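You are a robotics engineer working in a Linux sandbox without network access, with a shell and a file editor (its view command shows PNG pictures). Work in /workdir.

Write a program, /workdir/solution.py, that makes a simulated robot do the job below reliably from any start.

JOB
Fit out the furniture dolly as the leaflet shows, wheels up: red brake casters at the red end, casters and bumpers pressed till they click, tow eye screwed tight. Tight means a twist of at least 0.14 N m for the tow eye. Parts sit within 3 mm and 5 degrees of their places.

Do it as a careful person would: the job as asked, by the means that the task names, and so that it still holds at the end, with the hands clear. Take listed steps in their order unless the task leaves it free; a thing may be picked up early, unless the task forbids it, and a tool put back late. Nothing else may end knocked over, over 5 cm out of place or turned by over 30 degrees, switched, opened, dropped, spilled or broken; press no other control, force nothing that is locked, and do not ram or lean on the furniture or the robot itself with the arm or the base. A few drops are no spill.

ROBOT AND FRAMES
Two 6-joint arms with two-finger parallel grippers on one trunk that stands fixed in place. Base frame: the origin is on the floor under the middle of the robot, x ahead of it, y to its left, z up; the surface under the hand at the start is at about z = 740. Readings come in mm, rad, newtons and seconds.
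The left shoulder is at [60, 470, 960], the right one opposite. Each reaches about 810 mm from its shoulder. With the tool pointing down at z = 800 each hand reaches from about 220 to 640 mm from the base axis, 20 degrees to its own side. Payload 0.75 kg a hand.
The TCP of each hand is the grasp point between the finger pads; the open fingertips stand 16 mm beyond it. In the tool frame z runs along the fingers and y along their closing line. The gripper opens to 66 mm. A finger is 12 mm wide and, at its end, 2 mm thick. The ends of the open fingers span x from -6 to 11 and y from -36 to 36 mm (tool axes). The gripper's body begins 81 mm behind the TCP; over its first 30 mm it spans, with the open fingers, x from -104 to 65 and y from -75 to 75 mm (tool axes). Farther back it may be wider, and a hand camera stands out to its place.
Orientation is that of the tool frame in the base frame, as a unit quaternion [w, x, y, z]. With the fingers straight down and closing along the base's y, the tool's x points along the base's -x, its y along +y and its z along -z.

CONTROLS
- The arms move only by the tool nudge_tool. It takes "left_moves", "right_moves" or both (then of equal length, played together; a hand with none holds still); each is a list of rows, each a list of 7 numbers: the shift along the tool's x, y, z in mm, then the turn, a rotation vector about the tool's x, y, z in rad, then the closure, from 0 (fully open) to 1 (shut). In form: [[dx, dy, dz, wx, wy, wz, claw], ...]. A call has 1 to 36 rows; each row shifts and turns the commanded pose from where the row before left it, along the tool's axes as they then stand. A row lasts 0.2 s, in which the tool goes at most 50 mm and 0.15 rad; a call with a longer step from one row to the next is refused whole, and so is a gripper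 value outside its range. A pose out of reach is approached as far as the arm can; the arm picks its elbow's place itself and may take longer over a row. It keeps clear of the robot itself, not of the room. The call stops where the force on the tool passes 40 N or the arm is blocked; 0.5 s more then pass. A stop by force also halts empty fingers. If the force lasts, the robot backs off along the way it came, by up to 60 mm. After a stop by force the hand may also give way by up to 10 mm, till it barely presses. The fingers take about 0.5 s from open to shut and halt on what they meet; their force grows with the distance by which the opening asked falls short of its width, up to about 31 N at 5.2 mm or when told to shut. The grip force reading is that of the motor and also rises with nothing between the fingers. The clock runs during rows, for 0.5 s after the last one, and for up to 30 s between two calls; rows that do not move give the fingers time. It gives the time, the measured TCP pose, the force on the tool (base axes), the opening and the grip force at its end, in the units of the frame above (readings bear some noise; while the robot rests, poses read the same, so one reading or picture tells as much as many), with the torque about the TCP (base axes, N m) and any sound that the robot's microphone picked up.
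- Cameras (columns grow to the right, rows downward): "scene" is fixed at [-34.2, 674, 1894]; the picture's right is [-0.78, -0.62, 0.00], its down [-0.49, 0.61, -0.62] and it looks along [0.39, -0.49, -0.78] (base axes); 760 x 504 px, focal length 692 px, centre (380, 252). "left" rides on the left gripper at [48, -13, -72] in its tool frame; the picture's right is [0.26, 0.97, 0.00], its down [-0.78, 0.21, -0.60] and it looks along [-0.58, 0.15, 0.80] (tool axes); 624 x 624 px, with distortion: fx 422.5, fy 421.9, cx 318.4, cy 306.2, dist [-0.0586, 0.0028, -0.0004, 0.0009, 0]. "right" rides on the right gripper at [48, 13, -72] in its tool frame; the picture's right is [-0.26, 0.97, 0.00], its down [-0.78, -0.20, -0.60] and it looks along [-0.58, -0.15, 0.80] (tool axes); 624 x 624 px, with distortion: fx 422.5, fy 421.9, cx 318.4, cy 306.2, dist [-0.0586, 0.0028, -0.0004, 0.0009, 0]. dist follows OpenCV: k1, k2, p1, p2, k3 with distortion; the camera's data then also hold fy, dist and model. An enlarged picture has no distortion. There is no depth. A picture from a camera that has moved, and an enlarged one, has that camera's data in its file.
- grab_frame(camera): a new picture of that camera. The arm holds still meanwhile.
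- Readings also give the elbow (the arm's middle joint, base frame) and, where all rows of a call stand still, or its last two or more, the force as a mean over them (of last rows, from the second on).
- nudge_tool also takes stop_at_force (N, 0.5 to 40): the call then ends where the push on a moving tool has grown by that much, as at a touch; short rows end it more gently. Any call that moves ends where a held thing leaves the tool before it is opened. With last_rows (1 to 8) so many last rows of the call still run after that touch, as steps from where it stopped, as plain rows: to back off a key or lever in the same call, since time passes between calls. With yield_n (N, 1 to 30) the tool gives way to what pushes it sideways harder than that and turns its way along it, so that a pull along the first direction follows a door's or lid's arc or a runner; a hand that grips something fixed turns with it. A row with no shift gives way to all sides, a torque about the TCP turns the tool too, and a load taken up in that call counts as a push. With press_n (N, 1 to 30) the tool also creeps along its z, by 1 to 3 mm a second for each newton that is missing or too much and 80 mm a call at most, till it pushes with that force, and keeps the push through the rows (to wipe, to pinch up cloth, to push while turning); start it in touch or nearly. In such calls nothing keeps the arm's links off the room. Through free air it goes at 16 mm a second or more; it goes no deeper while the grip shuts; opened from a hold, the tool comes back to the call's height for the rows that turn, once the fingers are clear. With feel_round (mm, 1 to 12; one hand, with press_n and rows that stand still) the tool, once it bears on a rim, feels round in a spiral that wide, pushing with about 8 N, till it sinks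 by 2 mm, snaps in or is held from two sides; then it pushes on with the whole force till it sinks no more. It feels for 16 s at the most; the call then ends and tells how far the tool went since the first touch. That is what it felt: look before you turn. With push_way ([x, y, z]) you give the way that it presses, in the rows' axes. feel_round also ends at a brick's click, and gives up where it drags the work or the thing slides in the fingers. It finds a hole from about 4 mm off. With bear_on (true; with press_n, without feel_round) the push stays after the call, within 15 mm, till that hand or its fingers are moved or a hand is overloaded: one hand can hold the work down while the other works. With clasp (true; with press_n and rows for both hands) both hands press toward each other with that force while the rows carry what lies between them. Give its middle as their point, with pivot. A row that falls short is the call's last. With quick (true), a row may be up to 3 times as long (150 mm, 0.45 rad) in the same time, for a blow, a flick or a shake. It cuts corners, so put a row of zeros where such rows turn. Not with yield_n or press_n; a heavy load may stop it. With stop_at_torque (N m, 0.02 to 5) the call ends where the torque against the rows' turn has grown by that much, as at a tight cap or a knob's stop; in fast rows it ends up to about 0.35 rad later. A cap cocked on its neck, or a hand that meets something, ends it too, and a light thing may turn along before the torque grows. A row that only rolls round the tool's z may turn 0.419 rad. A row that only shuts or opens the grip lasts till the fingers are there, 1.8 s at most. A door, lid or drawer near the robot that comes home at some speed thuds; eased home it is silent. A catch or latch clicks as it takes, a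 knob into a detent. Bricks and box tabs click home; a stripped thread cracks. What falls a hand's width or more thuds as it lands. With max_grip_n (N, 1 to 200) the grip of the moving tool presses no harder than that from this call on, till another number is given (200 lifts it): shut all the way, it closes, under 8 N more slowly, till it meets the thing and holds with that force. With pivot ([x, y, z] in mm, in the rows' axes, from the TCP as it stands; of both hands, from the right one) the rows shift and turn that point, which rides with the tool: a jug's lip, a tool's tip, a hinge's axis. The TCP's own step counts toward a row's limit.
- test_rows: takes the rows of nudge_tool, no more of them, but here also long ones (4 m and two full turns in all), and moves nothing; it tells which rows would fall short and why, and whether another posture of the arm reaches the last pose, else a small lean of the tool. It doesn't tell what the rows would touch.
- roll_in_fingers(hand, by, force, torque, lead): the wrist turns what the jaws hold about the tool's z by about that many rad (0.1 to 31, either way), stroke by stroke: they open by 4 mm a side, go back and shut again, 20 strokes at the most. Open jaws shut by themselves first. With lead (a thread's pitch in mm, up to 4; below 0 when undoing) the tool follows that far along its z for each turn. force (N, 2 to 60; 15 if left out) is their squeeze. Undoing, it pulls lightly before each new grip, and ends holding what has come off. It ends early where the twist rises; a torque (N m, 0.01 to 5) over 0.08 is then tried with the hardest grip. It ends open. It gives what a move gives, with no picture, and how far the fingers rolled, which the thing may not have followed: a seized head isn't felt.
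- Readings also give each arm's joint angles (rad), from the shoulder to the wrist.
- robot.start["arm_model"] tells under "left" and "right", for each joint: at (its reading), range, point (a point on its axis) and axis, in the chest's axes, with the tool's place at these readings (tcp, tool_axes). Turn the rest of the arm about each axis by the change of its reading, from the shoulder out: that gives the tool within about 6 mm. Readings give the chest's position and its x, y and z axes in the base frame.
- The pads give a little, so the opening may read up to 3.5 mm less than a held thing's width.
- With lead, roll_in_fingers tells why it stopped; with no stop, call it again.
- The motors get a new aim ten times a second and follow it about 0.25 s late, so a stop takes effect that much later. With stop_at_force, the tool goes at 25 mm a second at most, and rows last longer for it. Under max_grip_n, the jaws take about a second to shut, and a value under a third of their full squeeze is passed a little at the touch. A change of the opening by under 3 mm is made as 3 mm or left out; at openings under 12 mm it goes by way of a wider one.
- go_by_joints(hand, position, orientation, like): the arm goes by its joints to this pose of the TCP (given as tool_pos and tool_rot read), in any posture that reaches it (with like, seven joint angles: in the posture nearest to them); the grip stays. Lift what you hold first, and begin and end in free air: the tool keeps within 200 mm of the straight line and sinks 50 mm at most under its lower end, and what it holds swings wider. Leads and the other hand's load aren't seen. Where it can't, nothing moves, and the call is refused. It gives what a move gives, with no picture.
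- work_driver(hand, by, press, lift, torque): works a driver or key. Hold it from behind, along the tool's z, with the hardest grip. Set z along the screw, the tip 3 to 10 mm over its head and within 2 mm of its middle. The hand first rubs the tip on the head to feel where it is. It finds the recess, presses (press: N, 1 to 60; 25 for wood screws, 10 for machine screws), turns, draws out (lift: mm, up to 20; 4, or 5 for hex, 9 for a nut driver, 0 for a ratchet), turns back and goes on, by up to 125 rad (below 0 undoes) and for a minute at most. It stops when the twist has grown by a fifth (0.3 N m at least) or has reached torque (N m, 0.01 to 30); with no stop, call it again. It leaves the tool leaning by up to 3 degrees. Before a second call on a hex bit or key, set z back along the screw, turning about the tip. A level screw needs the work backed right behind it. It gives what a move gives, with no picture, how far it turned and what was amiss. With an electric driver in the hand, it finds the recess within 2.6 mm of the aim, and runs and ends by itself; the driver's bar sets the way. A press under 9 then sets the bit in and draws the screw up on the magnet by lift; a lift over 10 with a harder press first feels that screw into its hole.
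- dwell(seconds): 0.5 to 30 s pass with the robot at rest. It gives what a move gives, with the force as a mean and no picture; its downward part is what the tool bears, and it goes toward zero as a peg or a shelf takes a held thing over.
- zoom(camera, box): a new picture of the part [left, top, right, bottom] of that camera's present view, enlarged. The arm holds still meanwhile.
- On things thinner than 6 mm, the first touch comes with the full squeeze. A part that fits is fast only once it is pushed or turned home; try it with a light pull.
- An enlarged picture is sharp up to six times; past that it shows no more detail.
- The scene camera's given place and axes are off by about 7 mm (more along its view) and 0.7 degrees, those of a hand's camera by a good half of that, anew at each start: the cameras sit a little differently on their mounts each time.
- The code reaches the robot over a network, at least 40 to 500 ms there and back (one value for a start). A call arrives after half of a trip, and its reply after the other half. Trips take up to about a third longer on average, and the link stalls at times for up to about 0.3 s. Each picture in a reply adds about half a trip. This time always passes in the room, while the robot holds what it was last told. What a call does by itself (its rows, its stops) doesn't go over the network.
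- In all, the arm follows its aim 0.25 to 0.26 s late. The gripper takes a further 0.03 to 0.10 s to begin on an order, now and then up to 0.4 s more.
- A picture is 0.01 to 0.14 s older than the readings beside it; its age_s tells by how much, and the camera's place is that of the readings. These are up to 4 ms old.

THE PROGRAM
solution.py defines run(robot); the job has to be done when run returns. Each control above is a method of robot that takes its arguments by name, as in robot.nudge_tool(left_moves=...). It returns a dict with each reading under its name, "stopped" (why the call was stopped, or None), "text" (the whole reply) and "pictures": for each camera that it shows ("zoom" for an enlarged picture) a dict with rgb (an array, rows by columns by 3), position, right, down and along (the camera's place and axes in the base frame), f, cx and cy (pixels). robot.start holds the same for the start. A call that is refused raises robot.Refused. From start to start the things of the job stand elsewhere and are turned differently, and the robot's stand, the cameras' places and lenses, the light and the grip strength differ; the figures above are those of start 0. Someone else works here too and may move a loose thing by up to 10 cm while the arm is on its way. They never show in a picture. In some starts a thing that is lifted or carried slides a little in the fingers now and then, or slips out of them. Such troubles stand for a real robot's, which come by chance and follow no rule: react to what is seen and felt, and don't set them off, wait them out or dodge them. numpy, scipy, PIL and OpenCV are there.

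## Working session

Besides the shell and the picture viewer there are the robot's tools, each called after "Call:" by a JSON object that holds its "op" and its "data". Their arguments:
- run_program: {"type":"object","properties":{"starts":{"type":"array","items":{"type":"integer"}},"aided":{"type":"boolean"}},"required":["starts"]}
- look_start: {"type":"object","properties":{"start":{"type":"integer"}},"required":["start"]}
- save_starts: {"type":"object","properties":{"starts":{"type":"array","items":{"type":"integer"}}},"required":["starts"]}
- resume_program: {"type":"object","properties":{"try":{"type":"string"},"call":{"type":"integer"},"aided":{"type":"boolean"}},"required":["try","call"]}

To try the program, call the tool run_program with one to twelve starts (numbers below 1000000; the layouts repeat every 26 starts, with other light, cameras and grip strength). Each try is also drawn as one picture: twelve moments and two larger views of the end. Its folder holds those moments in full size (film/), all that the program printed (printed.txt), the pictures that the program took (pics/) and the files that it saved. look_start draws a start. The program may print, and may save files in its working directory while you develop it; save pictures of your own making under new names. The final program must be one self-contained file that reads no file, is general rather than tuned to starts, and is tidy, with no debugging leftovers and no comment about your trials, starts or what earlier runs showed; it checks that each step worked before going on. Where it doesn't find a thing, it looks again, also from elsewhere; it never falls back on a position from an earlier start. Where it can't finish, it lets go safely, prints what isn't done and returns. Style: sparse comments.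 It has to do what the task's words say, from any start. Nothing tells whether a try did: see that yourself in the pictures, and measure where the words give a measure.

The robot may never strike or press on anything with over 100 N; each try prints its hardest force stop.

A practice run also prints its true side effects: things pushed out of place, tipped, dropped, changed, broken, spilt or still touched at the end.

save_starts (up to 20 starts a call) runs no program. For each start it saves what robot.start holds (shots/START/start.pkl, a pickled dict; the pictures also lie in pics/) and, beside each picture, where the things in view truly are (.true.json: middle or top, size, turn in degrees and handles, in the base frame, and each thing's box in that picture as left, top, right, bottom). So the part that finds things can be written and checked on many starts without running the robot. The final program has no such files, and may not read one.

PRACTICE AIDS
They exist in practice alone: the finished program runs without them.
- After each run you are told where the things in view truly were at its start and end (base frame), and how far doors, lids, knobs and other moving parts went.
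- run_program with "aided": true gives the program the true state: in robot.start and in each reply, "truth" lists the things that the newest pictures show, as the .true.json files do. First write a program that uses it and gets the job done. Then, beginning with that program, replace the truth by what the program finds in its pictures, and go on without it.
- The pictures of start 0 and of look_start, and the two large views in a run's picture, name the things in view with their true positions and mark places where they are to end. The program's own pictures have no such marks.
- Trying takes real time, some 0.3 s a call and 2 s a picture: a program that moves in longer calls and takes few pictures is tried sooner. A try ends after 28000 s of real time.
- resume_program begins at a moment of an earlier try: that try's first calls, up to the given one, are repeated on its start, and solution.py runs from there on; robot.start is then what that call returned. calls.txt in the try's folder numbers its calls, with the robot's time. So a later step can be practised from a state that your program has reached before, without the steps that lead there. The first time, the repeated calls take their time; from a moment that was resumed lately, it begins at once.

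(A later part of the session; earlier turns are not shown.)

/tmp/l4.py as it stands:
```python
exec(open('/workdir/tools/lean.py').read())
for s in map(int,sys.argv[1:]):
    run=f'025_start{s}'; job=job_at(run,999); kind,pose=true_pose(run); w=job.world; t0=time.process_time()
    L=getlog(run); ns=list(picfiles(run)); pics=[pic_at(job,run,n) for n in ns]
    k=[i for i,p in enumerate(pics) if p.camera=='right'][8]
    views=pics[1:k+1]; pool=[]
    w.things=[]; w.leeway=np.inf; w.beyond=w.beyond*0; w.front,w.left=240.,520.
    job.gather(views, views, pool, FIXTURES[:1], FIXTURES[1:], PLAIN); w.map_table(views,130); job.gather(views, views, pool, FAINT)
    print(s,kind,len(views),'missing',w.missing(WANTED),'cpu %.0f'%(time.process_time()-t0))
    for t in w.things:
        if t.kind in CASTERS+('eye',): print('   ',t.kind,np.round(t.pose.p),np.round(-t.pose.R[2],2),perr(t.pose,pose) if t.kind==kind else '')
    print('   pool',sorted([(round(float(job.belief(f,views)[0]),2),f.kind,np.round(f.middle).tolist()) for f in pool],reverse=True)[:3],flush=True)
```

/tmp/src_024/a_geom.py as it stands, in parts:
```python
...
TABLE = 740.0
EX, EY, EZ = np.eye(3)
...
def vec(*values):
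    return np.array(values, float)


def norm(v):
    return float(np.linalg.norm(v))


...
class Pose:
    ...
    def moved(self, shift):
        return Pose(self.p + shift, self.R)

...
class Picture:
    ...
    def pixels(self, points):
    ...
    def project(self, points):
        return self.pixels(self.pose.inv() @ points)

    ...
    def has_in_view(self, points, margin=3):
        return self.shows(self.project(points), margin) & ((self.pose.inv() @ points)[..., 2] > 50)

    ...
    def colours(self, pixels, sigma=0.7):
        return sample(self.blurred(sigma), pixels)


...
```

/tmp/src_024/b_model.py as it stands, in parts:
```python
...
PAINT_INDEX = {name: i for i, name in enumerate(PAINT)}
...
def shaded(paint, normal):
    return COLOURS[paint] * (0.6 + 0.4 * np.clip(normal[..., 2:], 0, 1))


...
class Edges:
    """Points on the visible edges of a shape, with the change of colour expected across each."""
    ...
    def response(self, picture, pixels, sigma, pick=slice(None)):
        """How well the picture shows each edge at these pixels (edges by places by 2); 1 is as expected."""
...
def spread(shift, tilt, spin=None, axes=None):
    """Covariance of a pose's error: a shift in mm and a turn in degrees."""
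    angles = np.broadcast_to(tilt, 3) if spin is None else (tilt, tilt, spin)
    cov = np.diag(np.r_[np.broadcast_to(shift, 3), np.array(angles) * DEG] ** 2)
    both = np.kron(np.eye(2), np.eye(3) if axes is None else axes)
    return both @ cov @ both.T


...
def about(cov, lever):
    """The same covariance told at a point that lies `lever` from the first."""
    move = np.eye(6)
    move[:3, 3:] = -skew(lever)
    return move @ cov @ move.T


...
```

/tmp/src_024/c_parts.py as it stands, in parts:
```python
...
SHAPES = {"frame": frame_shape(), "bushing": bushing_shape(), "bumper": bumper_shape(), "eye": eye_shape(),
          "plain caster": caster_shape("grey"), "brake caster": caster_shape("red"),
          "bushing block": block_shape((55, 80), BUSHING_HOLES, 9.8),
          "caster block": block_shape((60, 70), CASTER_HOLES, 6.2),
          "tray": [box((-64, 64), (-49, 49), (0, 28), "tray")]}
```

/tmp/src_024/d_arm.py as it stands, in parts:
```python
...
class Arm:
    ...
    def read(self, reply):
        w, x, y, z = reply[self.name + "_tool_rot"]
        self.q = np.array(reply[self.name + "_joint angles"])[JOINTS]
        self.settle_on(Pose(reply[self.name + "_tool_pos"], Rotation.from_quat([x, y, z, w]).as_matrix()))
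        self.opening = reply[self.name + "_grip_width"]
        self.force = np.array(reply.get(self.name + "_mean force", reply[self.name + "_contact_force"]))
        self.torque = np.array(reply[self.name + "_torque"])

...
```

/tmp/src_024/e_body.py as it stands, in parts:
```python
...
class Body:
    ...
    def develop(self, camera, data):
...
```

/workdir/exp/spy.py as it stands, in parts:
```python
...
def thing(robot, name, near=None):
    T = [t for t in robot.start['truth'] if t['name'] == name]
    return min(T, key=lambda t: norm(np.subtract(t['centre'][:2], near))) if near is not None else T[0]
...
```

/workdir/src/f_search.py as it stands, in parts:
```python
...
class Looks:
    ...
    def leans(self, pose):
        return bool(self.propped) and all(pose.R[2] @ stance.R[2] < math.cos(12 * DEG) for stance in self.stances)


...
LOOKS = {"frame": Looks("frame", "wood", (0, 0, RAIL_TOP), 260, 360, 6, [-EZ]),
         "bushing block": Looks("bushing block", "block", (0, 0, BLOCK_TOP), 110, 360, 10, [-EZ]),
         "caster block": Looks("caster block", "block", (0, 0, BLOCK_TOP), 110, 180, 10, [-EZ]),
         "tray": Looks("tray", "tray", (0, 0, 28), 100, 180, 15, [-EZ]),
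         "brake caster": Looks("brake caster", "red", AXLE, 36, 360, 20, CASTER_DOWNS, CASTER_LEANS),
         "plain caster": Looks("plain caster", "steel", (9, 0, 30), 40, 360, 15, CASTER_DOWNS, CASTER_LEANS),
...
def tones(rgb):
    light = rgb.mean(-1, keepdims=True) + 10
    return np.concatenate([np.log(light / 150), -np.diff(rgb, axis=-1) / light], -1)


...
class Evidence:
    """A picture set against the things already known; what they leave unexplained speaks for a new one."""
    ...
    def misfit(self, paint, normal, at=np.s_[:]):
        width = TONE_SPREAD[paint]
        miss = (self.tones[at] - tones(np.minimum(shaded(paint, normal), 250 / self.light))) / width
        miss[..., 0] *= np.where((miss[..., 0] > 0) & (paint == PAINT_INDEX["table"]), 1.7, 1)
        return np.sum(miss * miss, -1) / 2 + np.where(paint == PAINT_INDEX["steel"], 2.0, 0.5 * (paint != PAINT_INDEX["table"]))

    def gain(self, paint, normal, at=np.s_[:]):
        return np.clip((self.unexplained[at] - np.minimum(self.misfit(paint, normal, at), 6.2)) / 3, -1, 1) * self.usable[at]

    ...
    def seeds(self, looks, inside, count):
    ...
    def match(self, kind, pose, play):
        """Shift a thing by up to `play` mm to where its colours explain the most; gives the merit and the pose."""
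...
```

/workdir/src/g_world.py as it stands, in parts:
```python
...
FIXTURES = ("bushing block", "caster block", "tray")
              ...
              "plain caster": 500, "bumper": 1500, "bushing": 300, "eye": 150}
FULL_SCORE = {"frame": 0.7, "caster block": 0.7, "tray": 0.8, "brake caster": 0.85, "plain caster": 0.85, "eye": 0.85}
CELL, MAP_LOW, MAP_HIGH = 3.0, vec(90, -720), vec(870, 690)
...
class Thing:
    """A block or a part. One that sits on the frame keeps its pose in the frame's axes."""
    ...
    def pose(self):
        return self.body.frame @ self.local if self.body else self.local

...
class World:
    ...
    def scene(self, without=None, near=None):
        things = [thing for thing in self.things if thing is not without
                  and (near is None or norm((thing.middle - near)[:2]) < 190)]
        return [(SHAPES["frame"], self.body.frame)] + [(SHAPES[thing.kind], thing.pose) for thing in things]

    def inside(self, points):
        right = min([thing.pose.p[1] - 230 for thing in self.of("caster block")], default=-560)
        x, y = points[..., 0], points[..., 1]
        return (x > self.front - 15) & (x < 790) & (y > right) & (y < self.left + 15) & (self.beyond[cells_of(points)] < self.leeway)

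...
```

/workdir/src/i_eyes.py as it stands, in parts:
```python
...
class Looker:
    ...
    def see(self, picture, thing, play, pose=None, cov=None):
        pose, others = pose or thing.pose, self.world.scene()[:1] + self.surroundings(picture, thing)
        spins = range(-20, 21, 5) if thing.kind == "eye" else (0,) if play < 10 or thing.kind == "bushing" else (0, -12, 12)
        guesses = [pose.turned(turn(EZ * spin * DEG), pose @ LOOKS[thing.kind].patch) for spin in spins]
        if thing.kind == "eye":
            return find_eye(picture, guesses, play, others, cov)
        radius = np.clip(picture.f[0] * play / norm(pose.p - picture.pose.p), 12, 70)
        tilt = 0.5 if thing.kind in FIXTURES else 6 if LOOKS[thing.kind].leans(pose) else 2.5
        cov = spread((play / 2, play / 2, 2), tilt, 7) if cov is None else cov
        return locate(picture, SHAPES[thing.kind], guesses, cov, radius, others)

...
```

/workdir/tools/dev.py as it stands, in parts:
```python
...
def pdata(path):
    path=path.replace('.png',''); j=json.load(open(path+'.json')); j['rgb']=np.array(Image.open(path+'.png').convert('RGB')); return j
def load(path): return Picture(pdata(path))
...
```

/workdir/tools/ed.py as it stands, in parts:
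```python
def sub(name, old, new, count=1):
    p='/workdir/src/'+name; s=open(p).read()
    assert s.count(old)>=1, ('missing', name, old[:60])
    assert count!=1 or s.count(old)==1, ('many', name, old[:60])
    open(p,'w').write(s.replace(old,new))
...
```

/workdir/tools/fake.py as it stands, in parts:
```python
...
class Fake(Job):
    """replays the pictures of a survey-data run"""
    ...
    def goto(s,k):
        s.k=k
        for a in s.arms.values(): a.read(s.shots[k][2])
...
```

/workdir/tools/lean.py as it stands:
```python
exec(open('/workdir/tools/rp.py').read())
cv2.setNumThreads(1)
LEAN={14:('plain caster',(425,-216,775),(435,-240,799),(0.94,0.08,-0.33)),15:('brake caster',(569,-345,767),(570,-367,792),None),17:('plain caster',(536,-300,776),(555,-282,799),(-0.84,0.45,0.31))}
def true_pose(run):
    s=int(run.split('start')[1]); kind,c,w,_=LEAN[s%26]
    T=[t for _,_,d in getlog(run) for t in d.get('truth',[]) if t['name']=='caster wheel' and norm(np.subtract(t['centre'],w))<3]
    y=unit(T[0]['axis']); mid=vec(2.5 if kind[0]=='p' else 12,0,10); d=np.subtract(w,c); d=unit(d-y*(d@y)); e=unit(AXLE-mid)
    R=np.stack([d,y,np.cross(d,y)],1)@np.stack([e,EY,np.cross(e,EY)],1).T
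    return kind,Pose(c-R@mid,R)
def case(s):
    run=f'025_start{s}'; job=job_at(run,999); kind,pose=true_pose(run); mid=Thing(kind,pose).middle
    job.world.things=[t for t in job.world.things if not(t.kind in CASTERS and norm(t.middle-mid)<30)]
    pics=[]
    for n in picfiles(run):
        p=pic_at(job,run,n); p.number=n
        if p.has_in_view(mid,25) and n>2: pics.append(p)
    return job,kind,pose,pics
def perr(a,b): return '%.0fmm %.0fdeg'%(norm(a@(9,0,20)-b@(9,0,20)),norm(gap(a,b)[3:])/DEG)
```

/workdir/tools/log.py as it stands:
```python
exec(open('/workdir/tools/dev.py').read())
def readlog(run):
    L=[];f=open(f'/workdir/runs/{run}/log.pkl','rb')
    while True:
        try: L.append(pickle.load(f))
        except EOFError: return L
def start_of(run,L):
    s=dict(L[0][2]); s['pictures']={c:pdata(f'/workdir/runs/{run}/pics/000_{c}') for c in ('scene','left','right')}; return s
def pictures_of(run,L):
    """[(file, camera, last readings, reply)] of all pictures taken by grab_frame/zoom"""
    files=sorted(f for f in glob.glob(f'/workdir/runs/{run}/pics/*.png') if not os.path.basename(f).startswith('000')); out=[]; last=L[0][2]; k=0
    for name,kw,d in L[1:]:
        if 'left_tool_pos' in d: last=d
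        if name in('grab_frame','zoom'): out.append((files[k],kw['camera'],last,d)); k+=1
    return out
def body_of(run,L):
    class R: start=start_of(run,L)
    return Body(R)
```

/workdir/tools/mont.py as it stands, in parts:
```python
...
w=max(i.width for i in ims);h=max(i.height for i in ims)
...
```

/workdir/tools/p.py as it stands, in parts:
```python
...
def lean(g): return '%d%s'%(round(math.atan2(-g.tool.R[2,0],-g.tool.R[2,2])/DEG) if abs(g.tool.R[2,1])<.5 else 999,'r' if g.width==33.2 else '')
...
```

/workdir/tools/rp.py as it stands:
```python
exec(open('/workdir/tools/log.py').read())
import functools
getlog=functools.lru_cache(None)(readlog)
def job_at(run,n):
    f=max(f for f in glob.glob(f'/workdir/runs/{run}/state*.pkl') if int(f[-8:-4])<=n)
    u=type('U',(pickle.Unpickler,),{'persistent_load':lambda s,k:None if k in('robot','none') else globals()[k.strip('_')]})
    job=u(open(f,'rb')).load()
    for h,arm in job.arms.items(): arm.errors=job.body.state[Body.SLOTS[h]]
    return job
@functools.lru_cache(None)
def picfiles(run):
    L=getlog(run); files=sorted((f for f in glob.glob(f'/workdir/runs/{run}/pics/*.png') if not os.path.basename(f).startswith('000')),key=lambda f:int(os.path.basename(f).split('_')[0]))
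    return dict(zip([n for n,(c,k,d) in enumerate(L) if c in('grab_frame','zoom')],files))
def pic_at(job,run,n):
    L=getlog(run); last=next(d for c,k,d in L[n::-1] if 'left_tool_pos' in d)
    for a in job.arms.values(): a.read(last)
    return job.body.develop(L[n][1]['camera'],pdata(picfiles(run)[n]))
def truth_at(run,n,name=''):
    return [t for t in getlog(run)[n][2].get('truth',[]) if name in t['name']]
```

```bash
cd /workdir; cat > /tmp/e3.py <<'EOF'
exec(open('/workdir/tools/ed.py').read())
sub('i_eyes.py','''        tilt = 0.5 if thing.kind in FIXTURES else 6 if LOOKS[thing.kind].leans(pose) else 2.5
        cov = spread((play / 2, play / 2, 2), tilt, 7) if cov is None else cov
''','''        if cov is None and LOOKS[thing.kind].leans(pose):
            foot = min(pose @ LOOKS[thing.kind].corners, key=lambda corner: corner[2])
            guesses = [guess.moved(EZ * (TABLE - foot[2]) * (foot[2] < TABLE + 12)) for guess in guesses]
            cov = about(spread((play / 2, play / 2, 2), 6, 7), pose.p - foot)
        elif cov is None:
            cov = spread((play / 2, play / 2, 2), 0.5 if thing.kind in FIXTURES else 2.5, 7)
''')
EOF
python3 /tmp/e3.py; cat > /tmp/l5.py <<'EOF'
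exec(open('/workdir/tools/lean.py').read())
run='025_start69'; job=job_at(run,999); w=job.world; P=vec(612,304,768)
print(w.front,w.left,w.inside(P),w.leeway)
fs=[]
for n,f in picfiles(run).items():
    p=pic_at(job,run,n)
    if p.has_in_view(P,15):
        fit=job.see(p,Thing('bushing',Pose(P)),14); ev=Evidence(p,w.scene())
        print(n,p.camera,np.round(p.project(P)),'%.2f/%d'%(fit.score,fit.count),np.round(fit.pose.p),'merit',round(ev.match('bushing',fit.pose,1.5)[0]),[np.round(x).tolist() for x in ev.seeds(LOOKS['bushing'],w.inside,4)]); fs.append(f)
print(' '.join(fs[:6]))
os.system('python3 tools/mont.py 3 0.7 '+' '.join(fs[:6]))
EOF
python3 /tmp/l5.py
```

```text
298.5 340.5 True 70
2 scene [405. 152.] 0.96/18 [618. 304. 769.] merit 126 [[578.0, 388.0], [412.0, 148.0], [530.0, 350.0]]
5 scene [523. 181.] 0.90/40 [619. 304. 769.] merit 346 [[540.0, 172.0]]
7 left [216. 452.] 0.66/32 [619. 304. 769.] merit -43 [[248.0, 552.0], [62.0, 592.0], [242.0, 574.0]]
9 left [356. 291.] 0.66/37 [619. 304. 768.] merit -64 [[542.0, 272.0]]
11 left [432. 223.] 0.67/33 [618. 304. 768.] merit -106 [[544.0, 134.0], [602.0, 290.0], [584.0, 152.0], [272.0, 622.0]]
21 left [245. 442.] 0.91/27 [618. 304. 770.] merit 24 [[126.0, 404.0], [224.0, 438.0]]
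49 left [336. 534.] 0.87/27 [616. 306. 770.] merit -92 [[306.0, 496.0], [256.0, 478.0], [236.0, 492.0], [224.0, 518.0]]
69 left [397. 515.] 0.95/38 [618. 306. 770.] merit -23 [[264.0, 494.0], [278.0, 462.0], [340.0, 500.0], [446.0, 500.0]]
83 left [246. 498.] 0.88/36 [618. 306. 769.] merit -146 [[186.0, 488.0], [296.0, 488.0], [140.0, 560.0], [322.0, 424.0]]
85 left [285. 389.] 0.90/49 [619. 305. 769.] merit -8 [[336.0, 396.0], [130.0, 488.0], [308.0, 476.0], [200.0, 498.0]]
87 left [326. 183.] 0.70/58 [620. 304. 768.] merit -45 [[398.0, 354.0], [174.0, 402.0]]
89 left [181. 472.] 0.94/37 [618. 305. 769.] merit 45 [[126.0, 540.0], [236.0, 534.0], [224.0, 430.0]]
91 left [127. 401.] 0.85/48 [619. 304. 770.] merit 40 [[74.0, 516.0]]
93 left [ 60. 185.] 0.83/31 [619. 303. 769.] merit 3 []
/workdir/runs/025_start69/pics/003_scene.png /workdir/runs/025_start69/pics/006_zoom.png /workdir/runs/025_start69/pics/009_left.png /workdir/runs/025_start69/pics/011_left.png /workdir/runs/025_start69/pics/014_left.png /workdir/runs/025_start69/pics/026_left.png
```

View /tmp/a.png

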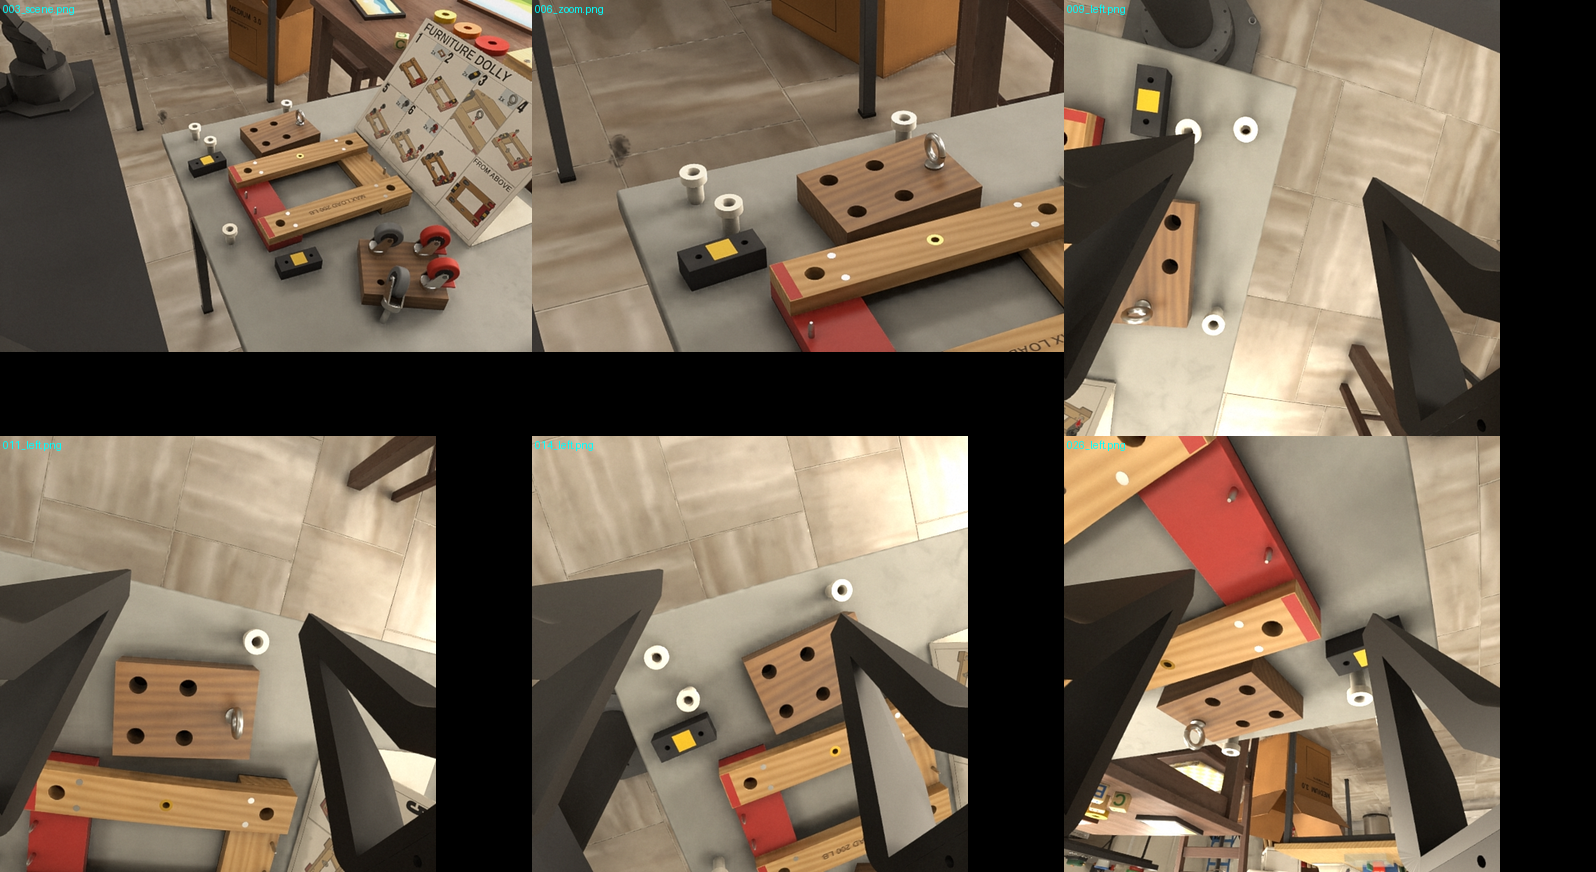

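```bash
cd /workdir; cat > /tmp/l6.py <<'EOF'
exec(open('/workdir/tools/lean.py').read())
run='025_start69'; job=job_at(run,999); w=job.world; P=vec(619,304,768)
ims=[]
for n in (9,11,85,87):
    p=pic_at(job,run,n); fit=job.see(p,Thing('bushing',Pose(P)),14); ev=Evidence(p,w.scene())
    c=(p.project(fit.pose@(0,0,10))/2).astype(int); r=int(p.f[0]/norm(P-p.pose.p)*11/2)
    print(n,'light',np.round(ev.light,2),'rgb',np.round(p.colours(np.array([[c[0]*2+2*r,c[1]*2],[c[0]*2-5*r,c[1]*2]],float))).tolist(),'tones',np.round(ev.tones[c[1],c[0]+r],2),np.round(ev.tones[c[1],c[0]-5*r//2],2),'want',np.round(tones(np.minimum(shaded(PAINT_INDEX['white'],EZ),250/ev.light)),2),'unexpl',ev.unexplained[c[1],c[0]+r],'gain',ev.gain(PAINT_INDEX['white'],EZ)[c[1],c[0]+r])
    g=ev.gain(PAINT_INDEX['white'],EZ); ims.append(np.hstack([(g+1)*127,ev.unexplained*46]))
cv2.imwrite('/tmp/a.png',np.vstack([np.hstack(ims[:2]),np.hstack(ims[2:])]).astype(np.uint8))
EOF
python3 /tmp/l6.py
```

```text
9 light [1.03 1.   0.96] rgb [[233.0, 249.0, 270.0], [119.0, 121.0, 122.0]] tones [ 0.45 -0.09 -0.12] [-0.15 -0.04 -0.04] want [0.49 0.01 0.02] unexpl 5.5 gain -0.2333333333333334
11 light [1.05 1.04 1.01] rgb [[231.0, 246.0, 274.0], [104.0, 104.0, 103.0]] tones [ 0.35 -0.07 -0.13] [-0.44 -0.01  0.  ] want [0.49 0.01 0.02] unexpl 5.5 gain -0.2333333333333334
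85 light [1.2  1.2  1.19] rgb [[232.0, 249.0, 286.0], [220.0, 222.0, 229.0]] tones [ 0.31 -0.06 -0.14] [ 0.14 -0.01 -0.03] want [ 0.38  0.   -0.01] unexpl 5.5 gain -0.2333333333333334
87 light [1.22 1.2  1.17] rgb [[233.0, 249.0, 288.0], [164.0, 167.0, 168.0]] tones [ 0.39 -0.08 -0.17] [ 0.02 -0.03 -0.03] want [ 0.38 -0.02 -0.02] unexpl 5.5 gain -0.2333333333333334
```

View /tmp/a.png

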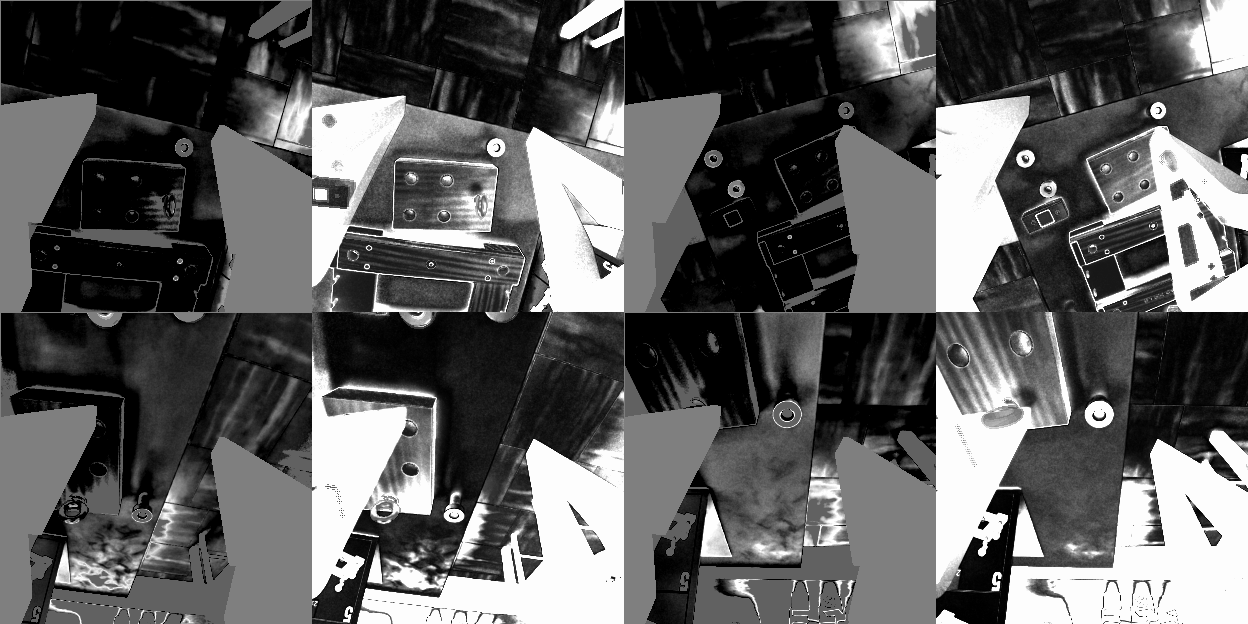

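```bash
cd /workdir; grep -n "class Picture" -A62 src/a_geom.py; grep -n "def develop" -B3 -A22 src/e_body.py
```

```text
97:class Picture:
98-    def __init__(self, data):
99-        self.rgb = np.asarray(data["rgb"])[..., :3].astype(np.float32)
100-        u, _, v = np.linalg.svd(np.array([data["right"], data["down"], data["along"]], float).T)
101-        self.given = Pose(data["position"], u @ v)
102-        self.pose = self.given
103-        self.f = vec(data["f"], data.get("fy", data["f"]))
104-        self.centre = vec(data["cx"], data["cy"]) - 0.5
105-        self.dist = np.array(data.get("dist", np.zeros(5)), float)
106-        self.size = vec(self.rgb.shape[1], self.rgb.shape[0])
107-        self.hidden = np.zeros(self.rgb.shape[:2], bool)
108-
109-    def pixels(self, points):
110-        depth = np.maximum(points[..., 2], 1.0)
111-        x, y = np.clip(points[..., 0] / depth, -2, 2), np.clip(points[..., 1] / depth, -2, 2)
112-        r = np.minimum(x * x + y * y, 2.5)
113-        k1, k2, p1, p2, k3 = self.dist
114-        gain = 1 + r * (k1 + r * (k2 + r * k3))
115-        xy = np.stack([x * gain + 2 * p1 * x * y + p2 * (r + 2 * x * x),
116-                       y * gain + 2 * p2 * x * y + p1 * (r + 2 * y * y)], -1)
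117-        return xy * self.f + self.centre
118-
119-    def project(self, points):
120-        return self.pixels(self.pose.inv() @ points)
121-
122-    def rays(self, pixels):
123-        want = np.asarray(pixels, float)
124-        ray = np.concatenate([(want - self.centre) / self.f, np.ones(want.shape[:-1] + (1,))], -1)
125-        for _ in range(4 if self.dist.any() else 0):
126-            ray[..., :2] += (want - self.pixels(ray)) / self.f
127-        return ray
128-
129-    def on_level(self, pixels, z):
130-        ray = self.rays(pixels) @ self.pose.R.T
131-        return self.pose.p + ray * ((z - self.pose.p[2]) / np.minimum(ray[..., 2:], -1e-3))
132-
133-    def shows(self, pixels, margin=3):
134-        inside = np.all((pixels >= margin) & (pixels <= self.size - 1 - margin), -1)
135-        at = np.clip(np.rint(pixels), 0, self.size - 1).astype(int)
136-        return inside & ~self.hidden[at[..., 1], at[..., 0]]
137-
138-    def has_in_view(self, points, margin=3):
139-        return self.shows(self.project(points), margin) & ((self.pose.inv() @ points)[..., 2] > 50)
140-
141-    @functools.lru_cache(12)
142-    def blurred(self, sigma):
143-        return cv2.GaussianBlur(self.rgb, (0, 0), sigma)
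144-
145-    def colours(self, pixels, sigma=0.7):
146-        return sample(self.blurred(sigma), pixels)
147-
148-
149-def sample(image, pixels):
150-    at = np.asarray(pixels, np.float32)
151-    count = at.size // 2
152-    grid = np.zeros((-(-max(count, 1) // 512) * 512, 2), np.float32)
153-    grid[:count] = at.reshape(-1, 2)
154-    out = cv2.remap(image, grid.reshape(-1, 512, 2), None, cv2.INTER_LINEAR, borderMode=cv2.BORDER_REPLICATE)
155-    return out.reshape((-1,) + image.shape[2:])[:count].reshape(at.shape[:-1] + image.shape[2:])
146-        arm = self.arms[picture.camera]
147-        return arm.tool_at(picture.q, errors) @ arm.mount(errors)
148-
149:    def develop(self, camera, data):
150-        picture = Picture(data)
151-        picture.camera = camera
152-        picture.rgb *= self.gains[camera]
153-        if camera != "scene":
154-            picture.q, picture.opening = self.arms[camera].q, self.arms[camera].opening
155-        picture.postures = {name: (arm.q, arm.opening) for name, arm in self.arms.items()}
156-        self.aim(picture)
157-        return picture
158-
159-    def aim(self, picture):
160-        picture.pose = self.camera_pose(picture, self.state)
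161-        if picture.camera != "scene":
162-            picture.tool = picture.pose @ self.arms[picture.camera].mount().inv()
163-            hand = finger_shapes(picture.opening) + carriage_shapes(picture.opening + 10)
164-            picture.hidden = outline_mask(picture, [(hand, picture.tool)], 4)
165-        else:
166-            picture.hidden = np.zeros_like(picture.hidden)
167-        for name, (q, opening) in picture.postures.items():
168-            if name != picture.camera:
169-                picture.hidden |= outline_mask(picture, self.arms[name].shapes(q, opening), 3)
170-
171-    def photo(self, camera, box=None):
```

```bash
cd /workdir; cat src/e_body.py
```

```text
# ---------------------------------------------------------------- both arms, the cameras and their calibration

def downward(yaw, tilt=0.0):
    """Fingers down with the camera looking along `yaw`; a tilt swings the fingers that way too."""
    return turn(EZ * yaw) @ turn(-EY * tilt) @ np.diag([-1.0, 1.0, -1.0])


def outline_mask(picture, scene, margin):
    mask = np.zeros(picture.hidden.shape, np.uint8)
    for solids, pose in scene:
        for solid in solids:
            ends = picture.pose.inv() @ pose @ solid.ends
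            seen = (ends[:, :1] + np.linspace(0, 1, 9)[:, None] * (ends[:, 1:] - ends[:, :1])).reshape(-1, 3)
            seen = seen[np.all(np.abs(seen[:, :2]) < 1.5 * seen[:, 2:], 1)]
            if len(seen) > 2:
                cv2.fillConvexPoly(mask, cv2.convexHull(np.rint(picture.pixels(seen)).astype(np.int32)), 1)
    return cv2.dilate(mask, np.ones((2 * margin + 1,) * 2, np.uint8)) > 0


def colour_cast(picture):
    rgb = picture.rgb[::4, ::4].reshape(-1, 3)
    rgb = rgb[(rgb.min(1) > 60) & (rgb.max(1) < 245)]
    gains = np.ones(3)
    for width in (0.3, 0.15, 0.08):
        tint = rgb * gains / (rgb * gains).mean(1, keepdims=True)
        plain = np.ptp(tint, axis=1) < width
        if plain.sum() > 300:
            gains /= np.median(tint[plain], 0)
    return gains.astype(np.float32)


class Trouble(Exception):
    """A step did not go as it should."""


class Lost(Trouble):
    """The frame or a block is not where it was, or the hand has met something unforeseen."""


class Body:
    ARM_DOUBT = np.r_[vec(0.8, 1, 1.2, 2.5, 2.5, 2.5) * DEG, [6] * 3, 3, 3, 7, [0.3 * DEG] * 3]
    SCENE_DOUBT = np.r_[5, 5, 9, [0.5 * DEG] * 3]
    FRAME_DOUBT = vec(60, 60, 15 * DEG)
    SLOTS = {"left": slice(0, 15), "right": slice(15, 30), "scene": slice(30, 36), "frame": slice(36, 39)}

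    def __init__(self, robot):
        self.robot = robot
        self.arms = {name: Arm(name, robot.start) for name in HANDS}
        self.state = np.zeros(39)
        self.cov = np.diag(np.r_[self.ARM_DOUBT, self.ARM_DOUBT, self.SCENE_DOUBT, self.FRAME_DOUBT] ** 2)
        for name, arm in self.arms.items():
            arm.errors = self.state[self.SLOTS[name]]
        self.first_pictures = robot.start["pictures"]
        self.gains = {name: colour_cast(Picture(data)) for name, data in self.first_pictures.items()}
        self.clicks = 0                    # parts heard to snap in, less those heard to pop out

    @property
    def frame(self):
        return flat(*self.state[self.SLOTS["frame"]])

    def reset_frame(self, pose, shift, spin):
        slot = self.SLOTS["frame"]
        self.state[slot] = (*pose.p[:2], pose.yaw)
        self.cov[slot], self.cov[:, slot] = 0, 0
        self.cov[slot, slot] = np.diag(vec(shift, shift, spin * DEG) ** 2)

    def doubt_frame(self, shift, spin):
        slot = self.SLOTS["frame"]
        self.cov[slot, slot] += np.diag(vec(shift, shift, spin * DEG) ** 2)

    def doubt_arm(self, arm, shift):
        """The readings are off by a little more or less in each posture."""
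        slot = np.arange(len(self.state))[self.SLOTS[arm.name]][6:9]
        self.cov[slot, slot] += shift ** 2

    def call(self, control, **arguments):
        try:
            reply = getattr(self.robot, control)(**arguments)
        except self.robot.Refused as refusal:
            for arm in self.arms.values():
                arm.lose_aim()
            raise Trouble(str(refusal)) from refusal
        if "left_tool_pos" in reply:
            for arm in self.arms.values():
                arm.read(reply)
        self.clicks += str(reply.get("heard")).count("snap") - str(reply.get("heard")).count("pop")
        return reply

    def play(self, moves, **options):
        """Play rows for one arm or both; gives the reason if they were stopped."""
        count = max(map(len, moves.values()))
        for first in range(0, count, 36):
            rows = {arm.name + "_moves": (rows + arm.still(count - len(rows)))[first:first + 36] for arm, rows in moves.items()}
            stopped = self.call("nudge_tool", **rows, **options)["stopped"]
            if stopped:
                for arm in moves:
                    arm.lose_aim()
                return stopped

    def follow(self, routes):
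        moves = {}
        for arm, poses in routes.items():
            path = [arm.q]
            for pose in poses:
                line = arm.line(path[-1], arm.solve(pose))
                path += line + line[-1:]
            moves[arm] = arm.rows(path[1:])
        stopped = self.play(moves)
        if stopped:
            raise (Trouble if "left the tool" in stopped else Lost)(stopped)
        for arm in routes:
            arm.rested_freely()

    def trim(self, arm, pose, point=(0, 0, 12), sideways=0.8, upright=1.5, tries=4):
        """Work off what is left between the tool and a pose nearby, as seen at a point that rides with the tool."""
        for _ in range(tries):
            at = arm.tool @ point
            miss = np.r_[pose @ point - at, gap(pose, arm.tool)[3:]]
            landed = miss[2] < -4 and arm.force[2] > 18
            if landed or norm(miss[:2]) < sideways and abs(miss[2]) < upright and norm(miss[3:]) < 1.2 * DEG:
                return
            weights, options = vec(1, 1, 0.8 / upright, 35, 35, 35), []
            J = arm.jacobian(arm.q, at) * weights[:, None]
            for used in ([0, 1, 2, 3, 4, 5], [0, 2, 3, 4, 5], [0, 3, 4, 5], [3, 4, 5]):
                step = np.zeros(6)
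                step[used] = np.linalg.solve(J[:, used].T @ J[:, used] + 30 * np.eye(len(used)), J[:, used].T @ (miss * weights))
                options.append((norm(J @ step - miss * weights) ** 2 + 0.35 * len(used), step))
            self.play({arm: arm.rows([arm.q + min(options, key=lambda option: option[0])[1]]) + arm.still(1)})
            arm.rested_freely()

    def grip(self, opening, *arms):
        """Set the fingers; an opening of 0 grips. Before they let go, the push is taken off."""
        moves = {}
        for arm in arms:
            moves[arm] = arm.relaxed() + arm.still(2) if arm.claw == 1 and opening else []
            arm.claw = max(1 - opening / OPENING, 0)
            moves[arm] += arm.still(3)
        self.play(moves)

    def camera_pose(self, picture, state):
        errors = state[self.SLOTS[picture.camera]]
        if picture.camera == "scene":
            return picture.given @ Pose(errors[:3], turn(errors[3:]))
        arm = self.arms[picture.camera]
        return arm.tool_at(picture.q, errors) @ arm.mount(errors)

    def develop(self, camera, data):
        picture = Picture(data)
        picture.camera = camera
        picture.rgb *= self.gains[camera]
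        if camera != "scene":
            picture.q, picture.opening = self.arms[camera].q, self.arms[camera].opening
        picture.postures = {name: (arm.q, arm.opening) for name, arm in self.arms.items()}
        self.aim(picture)
        return picture

    def aim(self, picture):
        picture.pose = self.camera_pose(picture, self.state)
        if picture.camera != "scene":
            picture.tool = picture.pose @ self.arms[picture.camera].mount().inv()
            hand = finger_shapes(picture.opening) + carriage_shapes(picture.opening + 10)
            picture.hidden = outline_mask(picture, [(hand, picture.tool)], 4)
        else:
            picture.hidden = np.zeros_like(picture.hidden)
        for name, (q, opening) in picture.postures.items():
            if name != picture.camera:
                picture.hidden |= outline_mask(picture, self.arms[name].shapes(q, opening), 3)

    def photo(self, camera, box=None):
        if box is None:
            return self.develop(camera, self.call("grab_frame", camera=camera)["pictures"][camera])
        return self.develop(camera, self.call("zoom", camera=camera, box=[int(v) for v in box])["pictures"]["zoom"])

    def learn(self, picture, fit, placed, noise):
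        """Kalman update from a fit of something whose pose follows from the state."""
        def miss(state):
            return gap(picture.pose @ self.camera_pose(picture, state).inv() @ placed(state), fit.pose)

        information = np.linalg.solve(4 * np.eye(6) + fit.information @ noise, fit.information)
        before, state = self.state.copy(), self.state.copy()
        for _ in range(2):
            left = miss(state)
            H = np.stack([(miss(state + 1e-5 * e) - left) / 1e-5 for e in np.eye(len(state))], 1)
            gain = self.cov @ H.T @ np.linalg.solve(np.eye(6) + information @ H @ self.cov @ H.T, information)
            innovation = H @ (state - before) - left
            state = before + gain @ innovation
        surprise = innovation @ np.linalg.solve(np.eye(6) + information @ H @ self.cov @ H.T, information) @ innovation
        return state, self.cov - gain @ H @ self.cov, surprise

    def accept(self, state, cov):
        self.state[:], self.cov = state, (cov + cov.T) / 2

    def calibrate_mount(self, picture):
        arm, slot = self.arms[picture.camera], self.SLOTS[picture.camera]
        picture.rgb = np.maximum(picture.rgb, 0.45 * np.percentile(picture.rgb, 85))
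        picture.hidden[:] = False
        picture.hidden[440:] = True
        cov = about(spread((4, 4, 8), 0.3, axes=picture.pose.R), picture.tool.p - picture.pose.p)
        guesses = [picture.tool.moved(picture.pose.R[:, 2] * depth) for depth in range(-20, 21, 5)]
        fit = locate(picture, finger_shapes(picture.opening), guesses, cov, 66, tries=4)
        if fit.score > 0.4:
            self.accept(*self.learn(picture, fit, lambda state: arm.tool_at(picture.q, state[slot]), spread(0.3, 1.0))[:2])
        self.aim(picture)
        return fit
```

```bash
cd /workdir; cat > /tmp/e4.py <<'EOF'
exec(open('/workdir/tools/ed.py').read())
sub('e_body.py','''        picture.rgb *= self.gains[camera]
''','''        picture.rgb = np.minimum(picture.rgb * self.gains[camera], 255 * self.gains[camera].min())   # highlights stay white
''')
sub('f_search.py','250 / self.light','245 / self.light')
EOF
python3 /tmp/e4.py; (python3 /tmp/l4.py 69 67 > /tmp/o1 2>&1; python3 tools/t2.py 26 34 53 54 >> /tmp/o1 2>&1 ) & (python3 tools/t2.py 55 56 57 58 59 61 62 63 > /tmp/o2 2>&1); wait; cat /tmp/o1 /tmp/o2
```

```text
69 plain caster 21 missing ['tray', 'bushing'] cpu 93
    brake caster [ 620. -292.  772.] [ 0.01  0.01 -1.  ] 
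    brake caster [ 652. -229.  772.] [ 0.02  0.01 -1.  ] 
    plain caster [ 578. -193.  773.] [ 0.05 -0.01 -1.  ] 105mm 95deg
    eye [613. 213. 775.] [-0.    0.02 -1.  ] 
    plain caster [ 538. -303.  768.] [ 0.43 -0.31 -0.85] 8mm 1deg
   pool [(0.73, 'bushing', [619.0, 304.0, 759.0]), (0.72, 'bushing', [619.0, 304.0, 759.0]), (0.69, 'tray', [534.0, -469.0, 754.0])]
67 brake caster 21 missing [] cpu 73
    brake caster [ 571. -206.  773.] [ 0.05 -0.   -1.  ] 144mm 115deg
    brake caster [ 577. -330.  765.] [ 0.58  0.25 -0.78] 3mm 3deg
    plain caster [ 492. -275.  773.] [ 0.01  0.01 -1.  ] 
    eye [607. 262. 773.] [ 0.    0.01 -1.  ] 
    plain caster [ 492. -205.  773.] [-0.    0.01 -1.  ] 
   pool []
26 cpu 97 frame 4.6 missing [] edges 292 386 extra 0 [] 
    lowest true [(0.61, 'brake caster'), (0.74, 'plain caster')] highest false [(0.57, 'plain caster', [211, 131, 93]), (0.58, 'plain caster', [7, -138, 0])]
   SEARCH ['bushing'] [(0.68, 'bushing', [2.0, 0.0, 0.0]), (0.68, 'bushing', [2.0, 0.0, 0.0]), (0.64, 'bushing', [6.0, 0.0, 0.0])]
34 cpu 77 frame 2.7 missing ['bushing'] edges 238 442 extra 0 [] 
    lowest true [(0.8, 'bushing'), (0.81, 'caster block')] highest false [(0.58, 'eye', [534, 12, 0]), (0.65, 'eye', [463, 41, 1])]
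53 cpu 88 frame 2.0 missing [] edges 248 392 extra 0 [] 
    lowest true [(0.77, 'caster block'), (0.79, 'eye')] highest false [(0.5, 'plain caster', [178, -57, 93]), (0.53, 'brake caster', [76, 2, 1])]
54 cpu 61 frame 1.3 missing [] edges 238 388 extra 0 [] 
    lowest true [(0.7, 'bushing'), (0.82, 'bushing')] highest false [(0.51, 'bumper', [163, 53, 180]), (0.6, 'eye', [530, 49, 1])]
55 cpu 81 frame 2.5 missing [] edges 292 490 extra 0 [] 
    lowest true [(0.72, 'plain caster'), (0.81, 'bushing')] highest false [(0.62, 'eye', [531, 48, 1]), (0.66, 'plain caster', [366, -22, 92])]
   SEARCH ['bushing'] [(0.68, 'bushing', [2.0, 0.0, 0.0]), (0.66, 'bushing', [2.0, 0.0, 0.0]), (0.66, 'bushing', [2.0, 0.0, 0.0])]
56 cpu 73 frame 1.5 missing ['bushing'] edges 248 388 extra 0 [] 
    lowest true [(0.77, 'bushing'), (0.79, 'bushing')] highest false [(0.5, 'bushing block', [573, 122, 0]), (0.54, 'bushing block', [35, 90, 1])]
57 cpu 67 frame 4.0 missing [] edges 296 290 extra 0 [] 
    lowest true [(0.7, 'bushing'), (0.71, 'bushing')] highest false [(0.35, 'plain caster', [625, 125, 93]), (0.4, 'bushing', [322, 0, 79])]
58 cpu 65 frame 4.8 missing [] edges 290 494 extra 0 [] 
    lowest true [(0.7, 'caster block'), (0.74, 'bushing')] highest false [(0.41, 'bushing', [27, 0, 78]), (0.58, 'bushing', [26, 0, 0])]
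59 cpu 77 frame 2.1 missing [] edges 244 436 extra 0 [] 
    lowest true [(0.79, 'bushing'), (0.8, 'bushing')] highest false [(0.53, 'plain caster', [515, 136, 93]), (0.58, 'eye', [470, -44, 1])]
61 cpu 58 frame 5.7 missing [] edges 290 442 extra 0 [] 
    lowest true [(0.75, 'bushing'), (0.76, 'bushing')] highest false [(0.56, 'eye', [543, -49, 1]), (0.57, 'eye', [605, -26, 1])]
62 cpu 77 frame 4.1 missing [] edges 248 344 extra 0 [] 
    lowest true [(0.84, 'plain caster'), (0.89, 'bushing')] highest false [(0.36, 'plain caster', [520, 135, 92]), (0.5, 'plain caster', [526, -177, 93])]
63 cpu 76 frame 2.4 missing [] edges 242 488 extra 0 ['plain caster d11 yaw-16 tilt-0'] 
    lowest true [(0.7, 'bushing'), (0.71, 'bushing')] highest false [(0.61, 'eye', [519, 73, 2]), (0.76, 'plain caster', [11, -16, 0])]
```

```bash
cd /workdir; cat > /tmp/w1.py <<'EOF'
exec(open('/workdir/tools/fake.py').read())
def variants(raw,g):
    b=raw*g; yield b
    yield np.minimum(b,255*g.min())
    sat=np.clip((raw-245)/8,0,1)*np.clip((raw.min(-1,keepdims=True)-170)/30,0,1)
    yield b+sat*(b.max(-1,keepdims=True)-b)
    yield b+sat*(np.minimum(b.max(-1,keepdims=True),255)-b)
for s in map(int,sys.argv[1:]):
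    j=Fake(f'019_start{s}'); things,front,left,clear,beyond,state=pickle.load(open(f'/tmp/world{s}.pkl','rb')); j.body.state[:]=state
    w=j.world; w.things=[Thing(k,Pose(p,R)) for k,p,R in things]; w.things=[t for t in w.things if t.kind!='bushing']
    B=[Thing('bushing',Pose(np.add(t['centre'],(0,0,9)))) for t in j.T if t['kind']=='bushing' and (t.get('tilt') or 0)<10]
    res=[[],[],[],[]]
    for k,(f,c,rd,_) in enumerate(j.shots):
        j.goto(k); d=pdata(f); p=j.body.develop(c,d)
        seen=[b for b in B if p.has_in_view(b.middle,20) and p.f[0]/norm(b.middle-p.pose.p)>0.9]
        if not seen: continue
        for v,rgb in enumerate(variants(d['rgb'][...,:3].astype(np.float32),j.body.gains[c])):
            p=j.body.develop(c,d); p.rgb=rgb.astype(np.float32); ev=Evidence(p,w.scene())
            for b in seen:
                fit=j.see(p,b,14); res[v].append((fit.score,min(ev.match('bushing',fit.pose,1.5)[0],450)))
    print(s,np.round(j.body.gains['left'],2),len(res[0]),' | '.join('%.2f %3.0f %3.0f'%(np.mean(r,0)[0],np.mean(r,0)[1],np.percentile(np.array(r)[:,1],25)) for r in res),flush=True)
EOF
(python3 /tmp/w1.py 26 34 53 54 55 56 > /tmp/o1 2>&1 & python3 /tmp/w1.py 57 58 59 61 62 63 > /tmp/o2 2>&1; wait); cat /tmp/o1 /tmp/o2
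```

```text
26 [0.98 0.98 1.04] 28 0.78 392 357 | 0.78 402 405 | 0.78 402 412 | 0.78 402 404
34 [1.04 1.   0.96] 19 0.69 333 330 | 0.68 320 328 | 0.69 335 349 | 0.69 332 330
53 [0.95 0.98 1.08] 24 0.88 399 348 | 0.88 405 369 | 0.88 409 370 | 0.88 405 365
54 [0.96 1.   1.04] 20 0.77 442 450 | 0.76 449 450 | 0.78 450 450 | 0.77 450 450
55 [0.94 1.   1.06] 19 0.79 450 450 | 0.78 450 450 | 0.80 450 450 | 0.79 450 450
56 [1.01 1.01 0.98] 13 0.69 450 450 | 0.69 450 450 | 0.69 450 450 | 0.69 450 450
57 [1.   0.99 1.01] 28 0.87 356 329 | 0.87 375 330 | 0.87 373 329 | 0.87 374 329
58 [0.96 0.99 1.06] 19 0.82 440 450 | 0.82 441 450 | 0.82 441 450 | 0.82 441 450
59 [0.96 0.99 1.05] 26 0.86 450 450 | 0.86 450 450 | 0.86 450 450 | 0.86 450 450
61 [0.92 1.01 1.09] 20 0.80 392 334 | 0.75 412 386 | 0.81 449 450 | 0.80 448 450
62 [0.96 0.99 1.05] 25 0.84 437 435 | 0.84 437 435 | 0.84 437 435 | 0.84 437 435
63 [0.96 0.99 1.04] 19 0.76 437 450 | 0.76 437 450 | 0.76 438 450 | 0.77 438 450
```

```bash
cd /workdir; cat > /tmp/e5.py <<'EOF'
exec(open('/workdir/tools/ed.py').read())
sub('e_body.py','''        picture.rgb = np.minimum(picture.rgb * self.gains[camera], 255 * self.gains[camera].min())   # highlights stay white
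''','''        burnt = np.clip((picture.rgb - 245) / 8, 0, 1) * np.clip((picture.rgb.min(2, keepdims=True) - 170) / 30, 0, 1)
        picture.rgb *= self.gains[camera]
        picture.rgb += burnt * (picture.rgb.max(2, keepdims=True) - picture.rgb)      # highlights stay white
''')
sub('f_search.py','245 / self.light','250 / self.light')
sub('g_world.py','"plain caster": 0.85, "eye": 0.85}','"plain caster": 0.85, "eye": 0.85,\n              "bushing": 0.9}')
EOF
python3 /tmp/e5.py; grep -n "def draw" -A22 tools/dev.py; cat > /tmp/w2.py <<'EOF'
exec(open('/workdir/tools/fake.py').read())
tiles=[]
for s in map(int,sys.argv[1:]):
    j=Fake(f'019_start{s}'); things,front,left,clear,beyond,state=pickle.load(open(f'/tmp/world{s}.pkl','rb')); j.body.state[:]=state
    w=j.world; w.things=[Thing(k,Pose(p,R)) for k,p,R in things]; w.things=[t for t in w.things if t.kind!='bushing']
    B=[Thing('bushing',Pose(np.add(t['centre'],(0,0,9)))) for t in j.T if t['kind']=='bushing' and (t.get('tilt') or 0)<10]
    n=0
    for k,(f,c,rd,_) in enumerate(j.shots):
        j.goto(k); d=pdata(f); p=j.body.develop(c,d)
        for b in B:
            if p.has_in_view(b.middle,30) and p.f[0]/norm(b.middle-p.pose.p)>1.1 and n<8:
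                fit=j.see(p,b,14); e=Edges(p,SHAPES['bushing'],fit.pose,w.scene(),4.0); v=e.response(p,e.pixels[:,None]+np.linspace(-1.5,1.5,7)[:,None]*e.across[:,None],0.7).max(1)
                c0=p.project(b.middle).astype(int); R=32; Z=4
                im=cv2.resize(cv2.getRectSubPix(np.clip(p.rgb,0,255).astype(np.uint8),(2*R+1,2*R+1),tuple(map(float,c0))),None,fx=Z,fy=Z,interpolation=cv2.INTER_CUBIC)
                for px,x in zip(e.pixels,v): cv2.circle(im,tuple(((px-c0+R+.5)*Z).astype(int).tolist()),2,(0,255,0) if x>.55 else (255,200,0) if x>.25 else (255,0,0),-1)
                cv2.putText(im,'%d %s %.2f'%(s,c,fit.score),(2,14),0,.5,(0,255,255)); tiles.append(im); n+=1
tiles+= [tiles[0]*0]*(-len(tiles)%6)
cv2.imwrite('/tmp/a.png',np.vstack([np.hstack(tiles[i:i+6]) for i in range(0,len(tiles),6)])[...,::-1])
EOF
python3 /tmp/w2.py 34 56
```

```text
8:def draw(pic,items,scale=1,img=None,others=()):
9-    img=cv2.resize(np.clip(pic.rgb,0,255).astype(np.uint8),None,fx=scale,fy=scale,interpolation=cv2.INTER_CUBIC) if img is None else img
10-    for it in items:
11-        solids,pose=it[:2]; col=it[2] if len(it)>2 else (0,255,0)
12-        e=Edges(pic,solids,pose,others,3.0)
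13-        for p,l in zip(e.pixels,e.loose):
14-            x,y=np.rint((p+.5)*scale-.5).astype(int)
15-            img[max(y,0):y+2,max(x,0):x+2]=(0,200,255) if l else col
16-    return img
17-def sheet(ims,cols,scale=1,path='/tmp/a.png'):
18-    ims=[cv2.resize(i,None,fx=scale,fy=scale,interpolation=cv2.INTER_AREA) for i in ims]
19-    h=max(i.shape[0] for i in ims);w=max(i.shape[1] for i in ims)
20-    W=np.zeros((h*(-(-len(ims)//cols)),w*cols,3),np.uint8)
21-    for k,i in enumerate(ims): W[k//cols*h:k//cols*h+i.shape[0],k%cols*w:k%cols*w+i.shape[1]]=i
22-    Image.fromarray(W).save(path)
23-def qR(q): return Rotation.from_quat([q[1],q[2],q[3],q[0]]).as_matrix()
24-def truth(s):
25-    T={}
26-    for c in('scene','left','right'):
27-        for t in json.load(open(f'/workdir/shots/{s}/pics/000_{c}.true.json'))['things']: T[(t['name'],tuple(t['centre']))]=t
28-    return list(T.values())
29-def darkmask(p,k=21):
30-    p.hidden=cv2.dilate(cv2.morphologyEx(((p.rgb.max(2)<62)&(np.ptp(p.rgb,axis=2)<14)).astype(np.uint8),cv2.MORPH_OPEN,np.ones((k,k),np.uint8)),np.ones((9,9),np.uint8))>0
```

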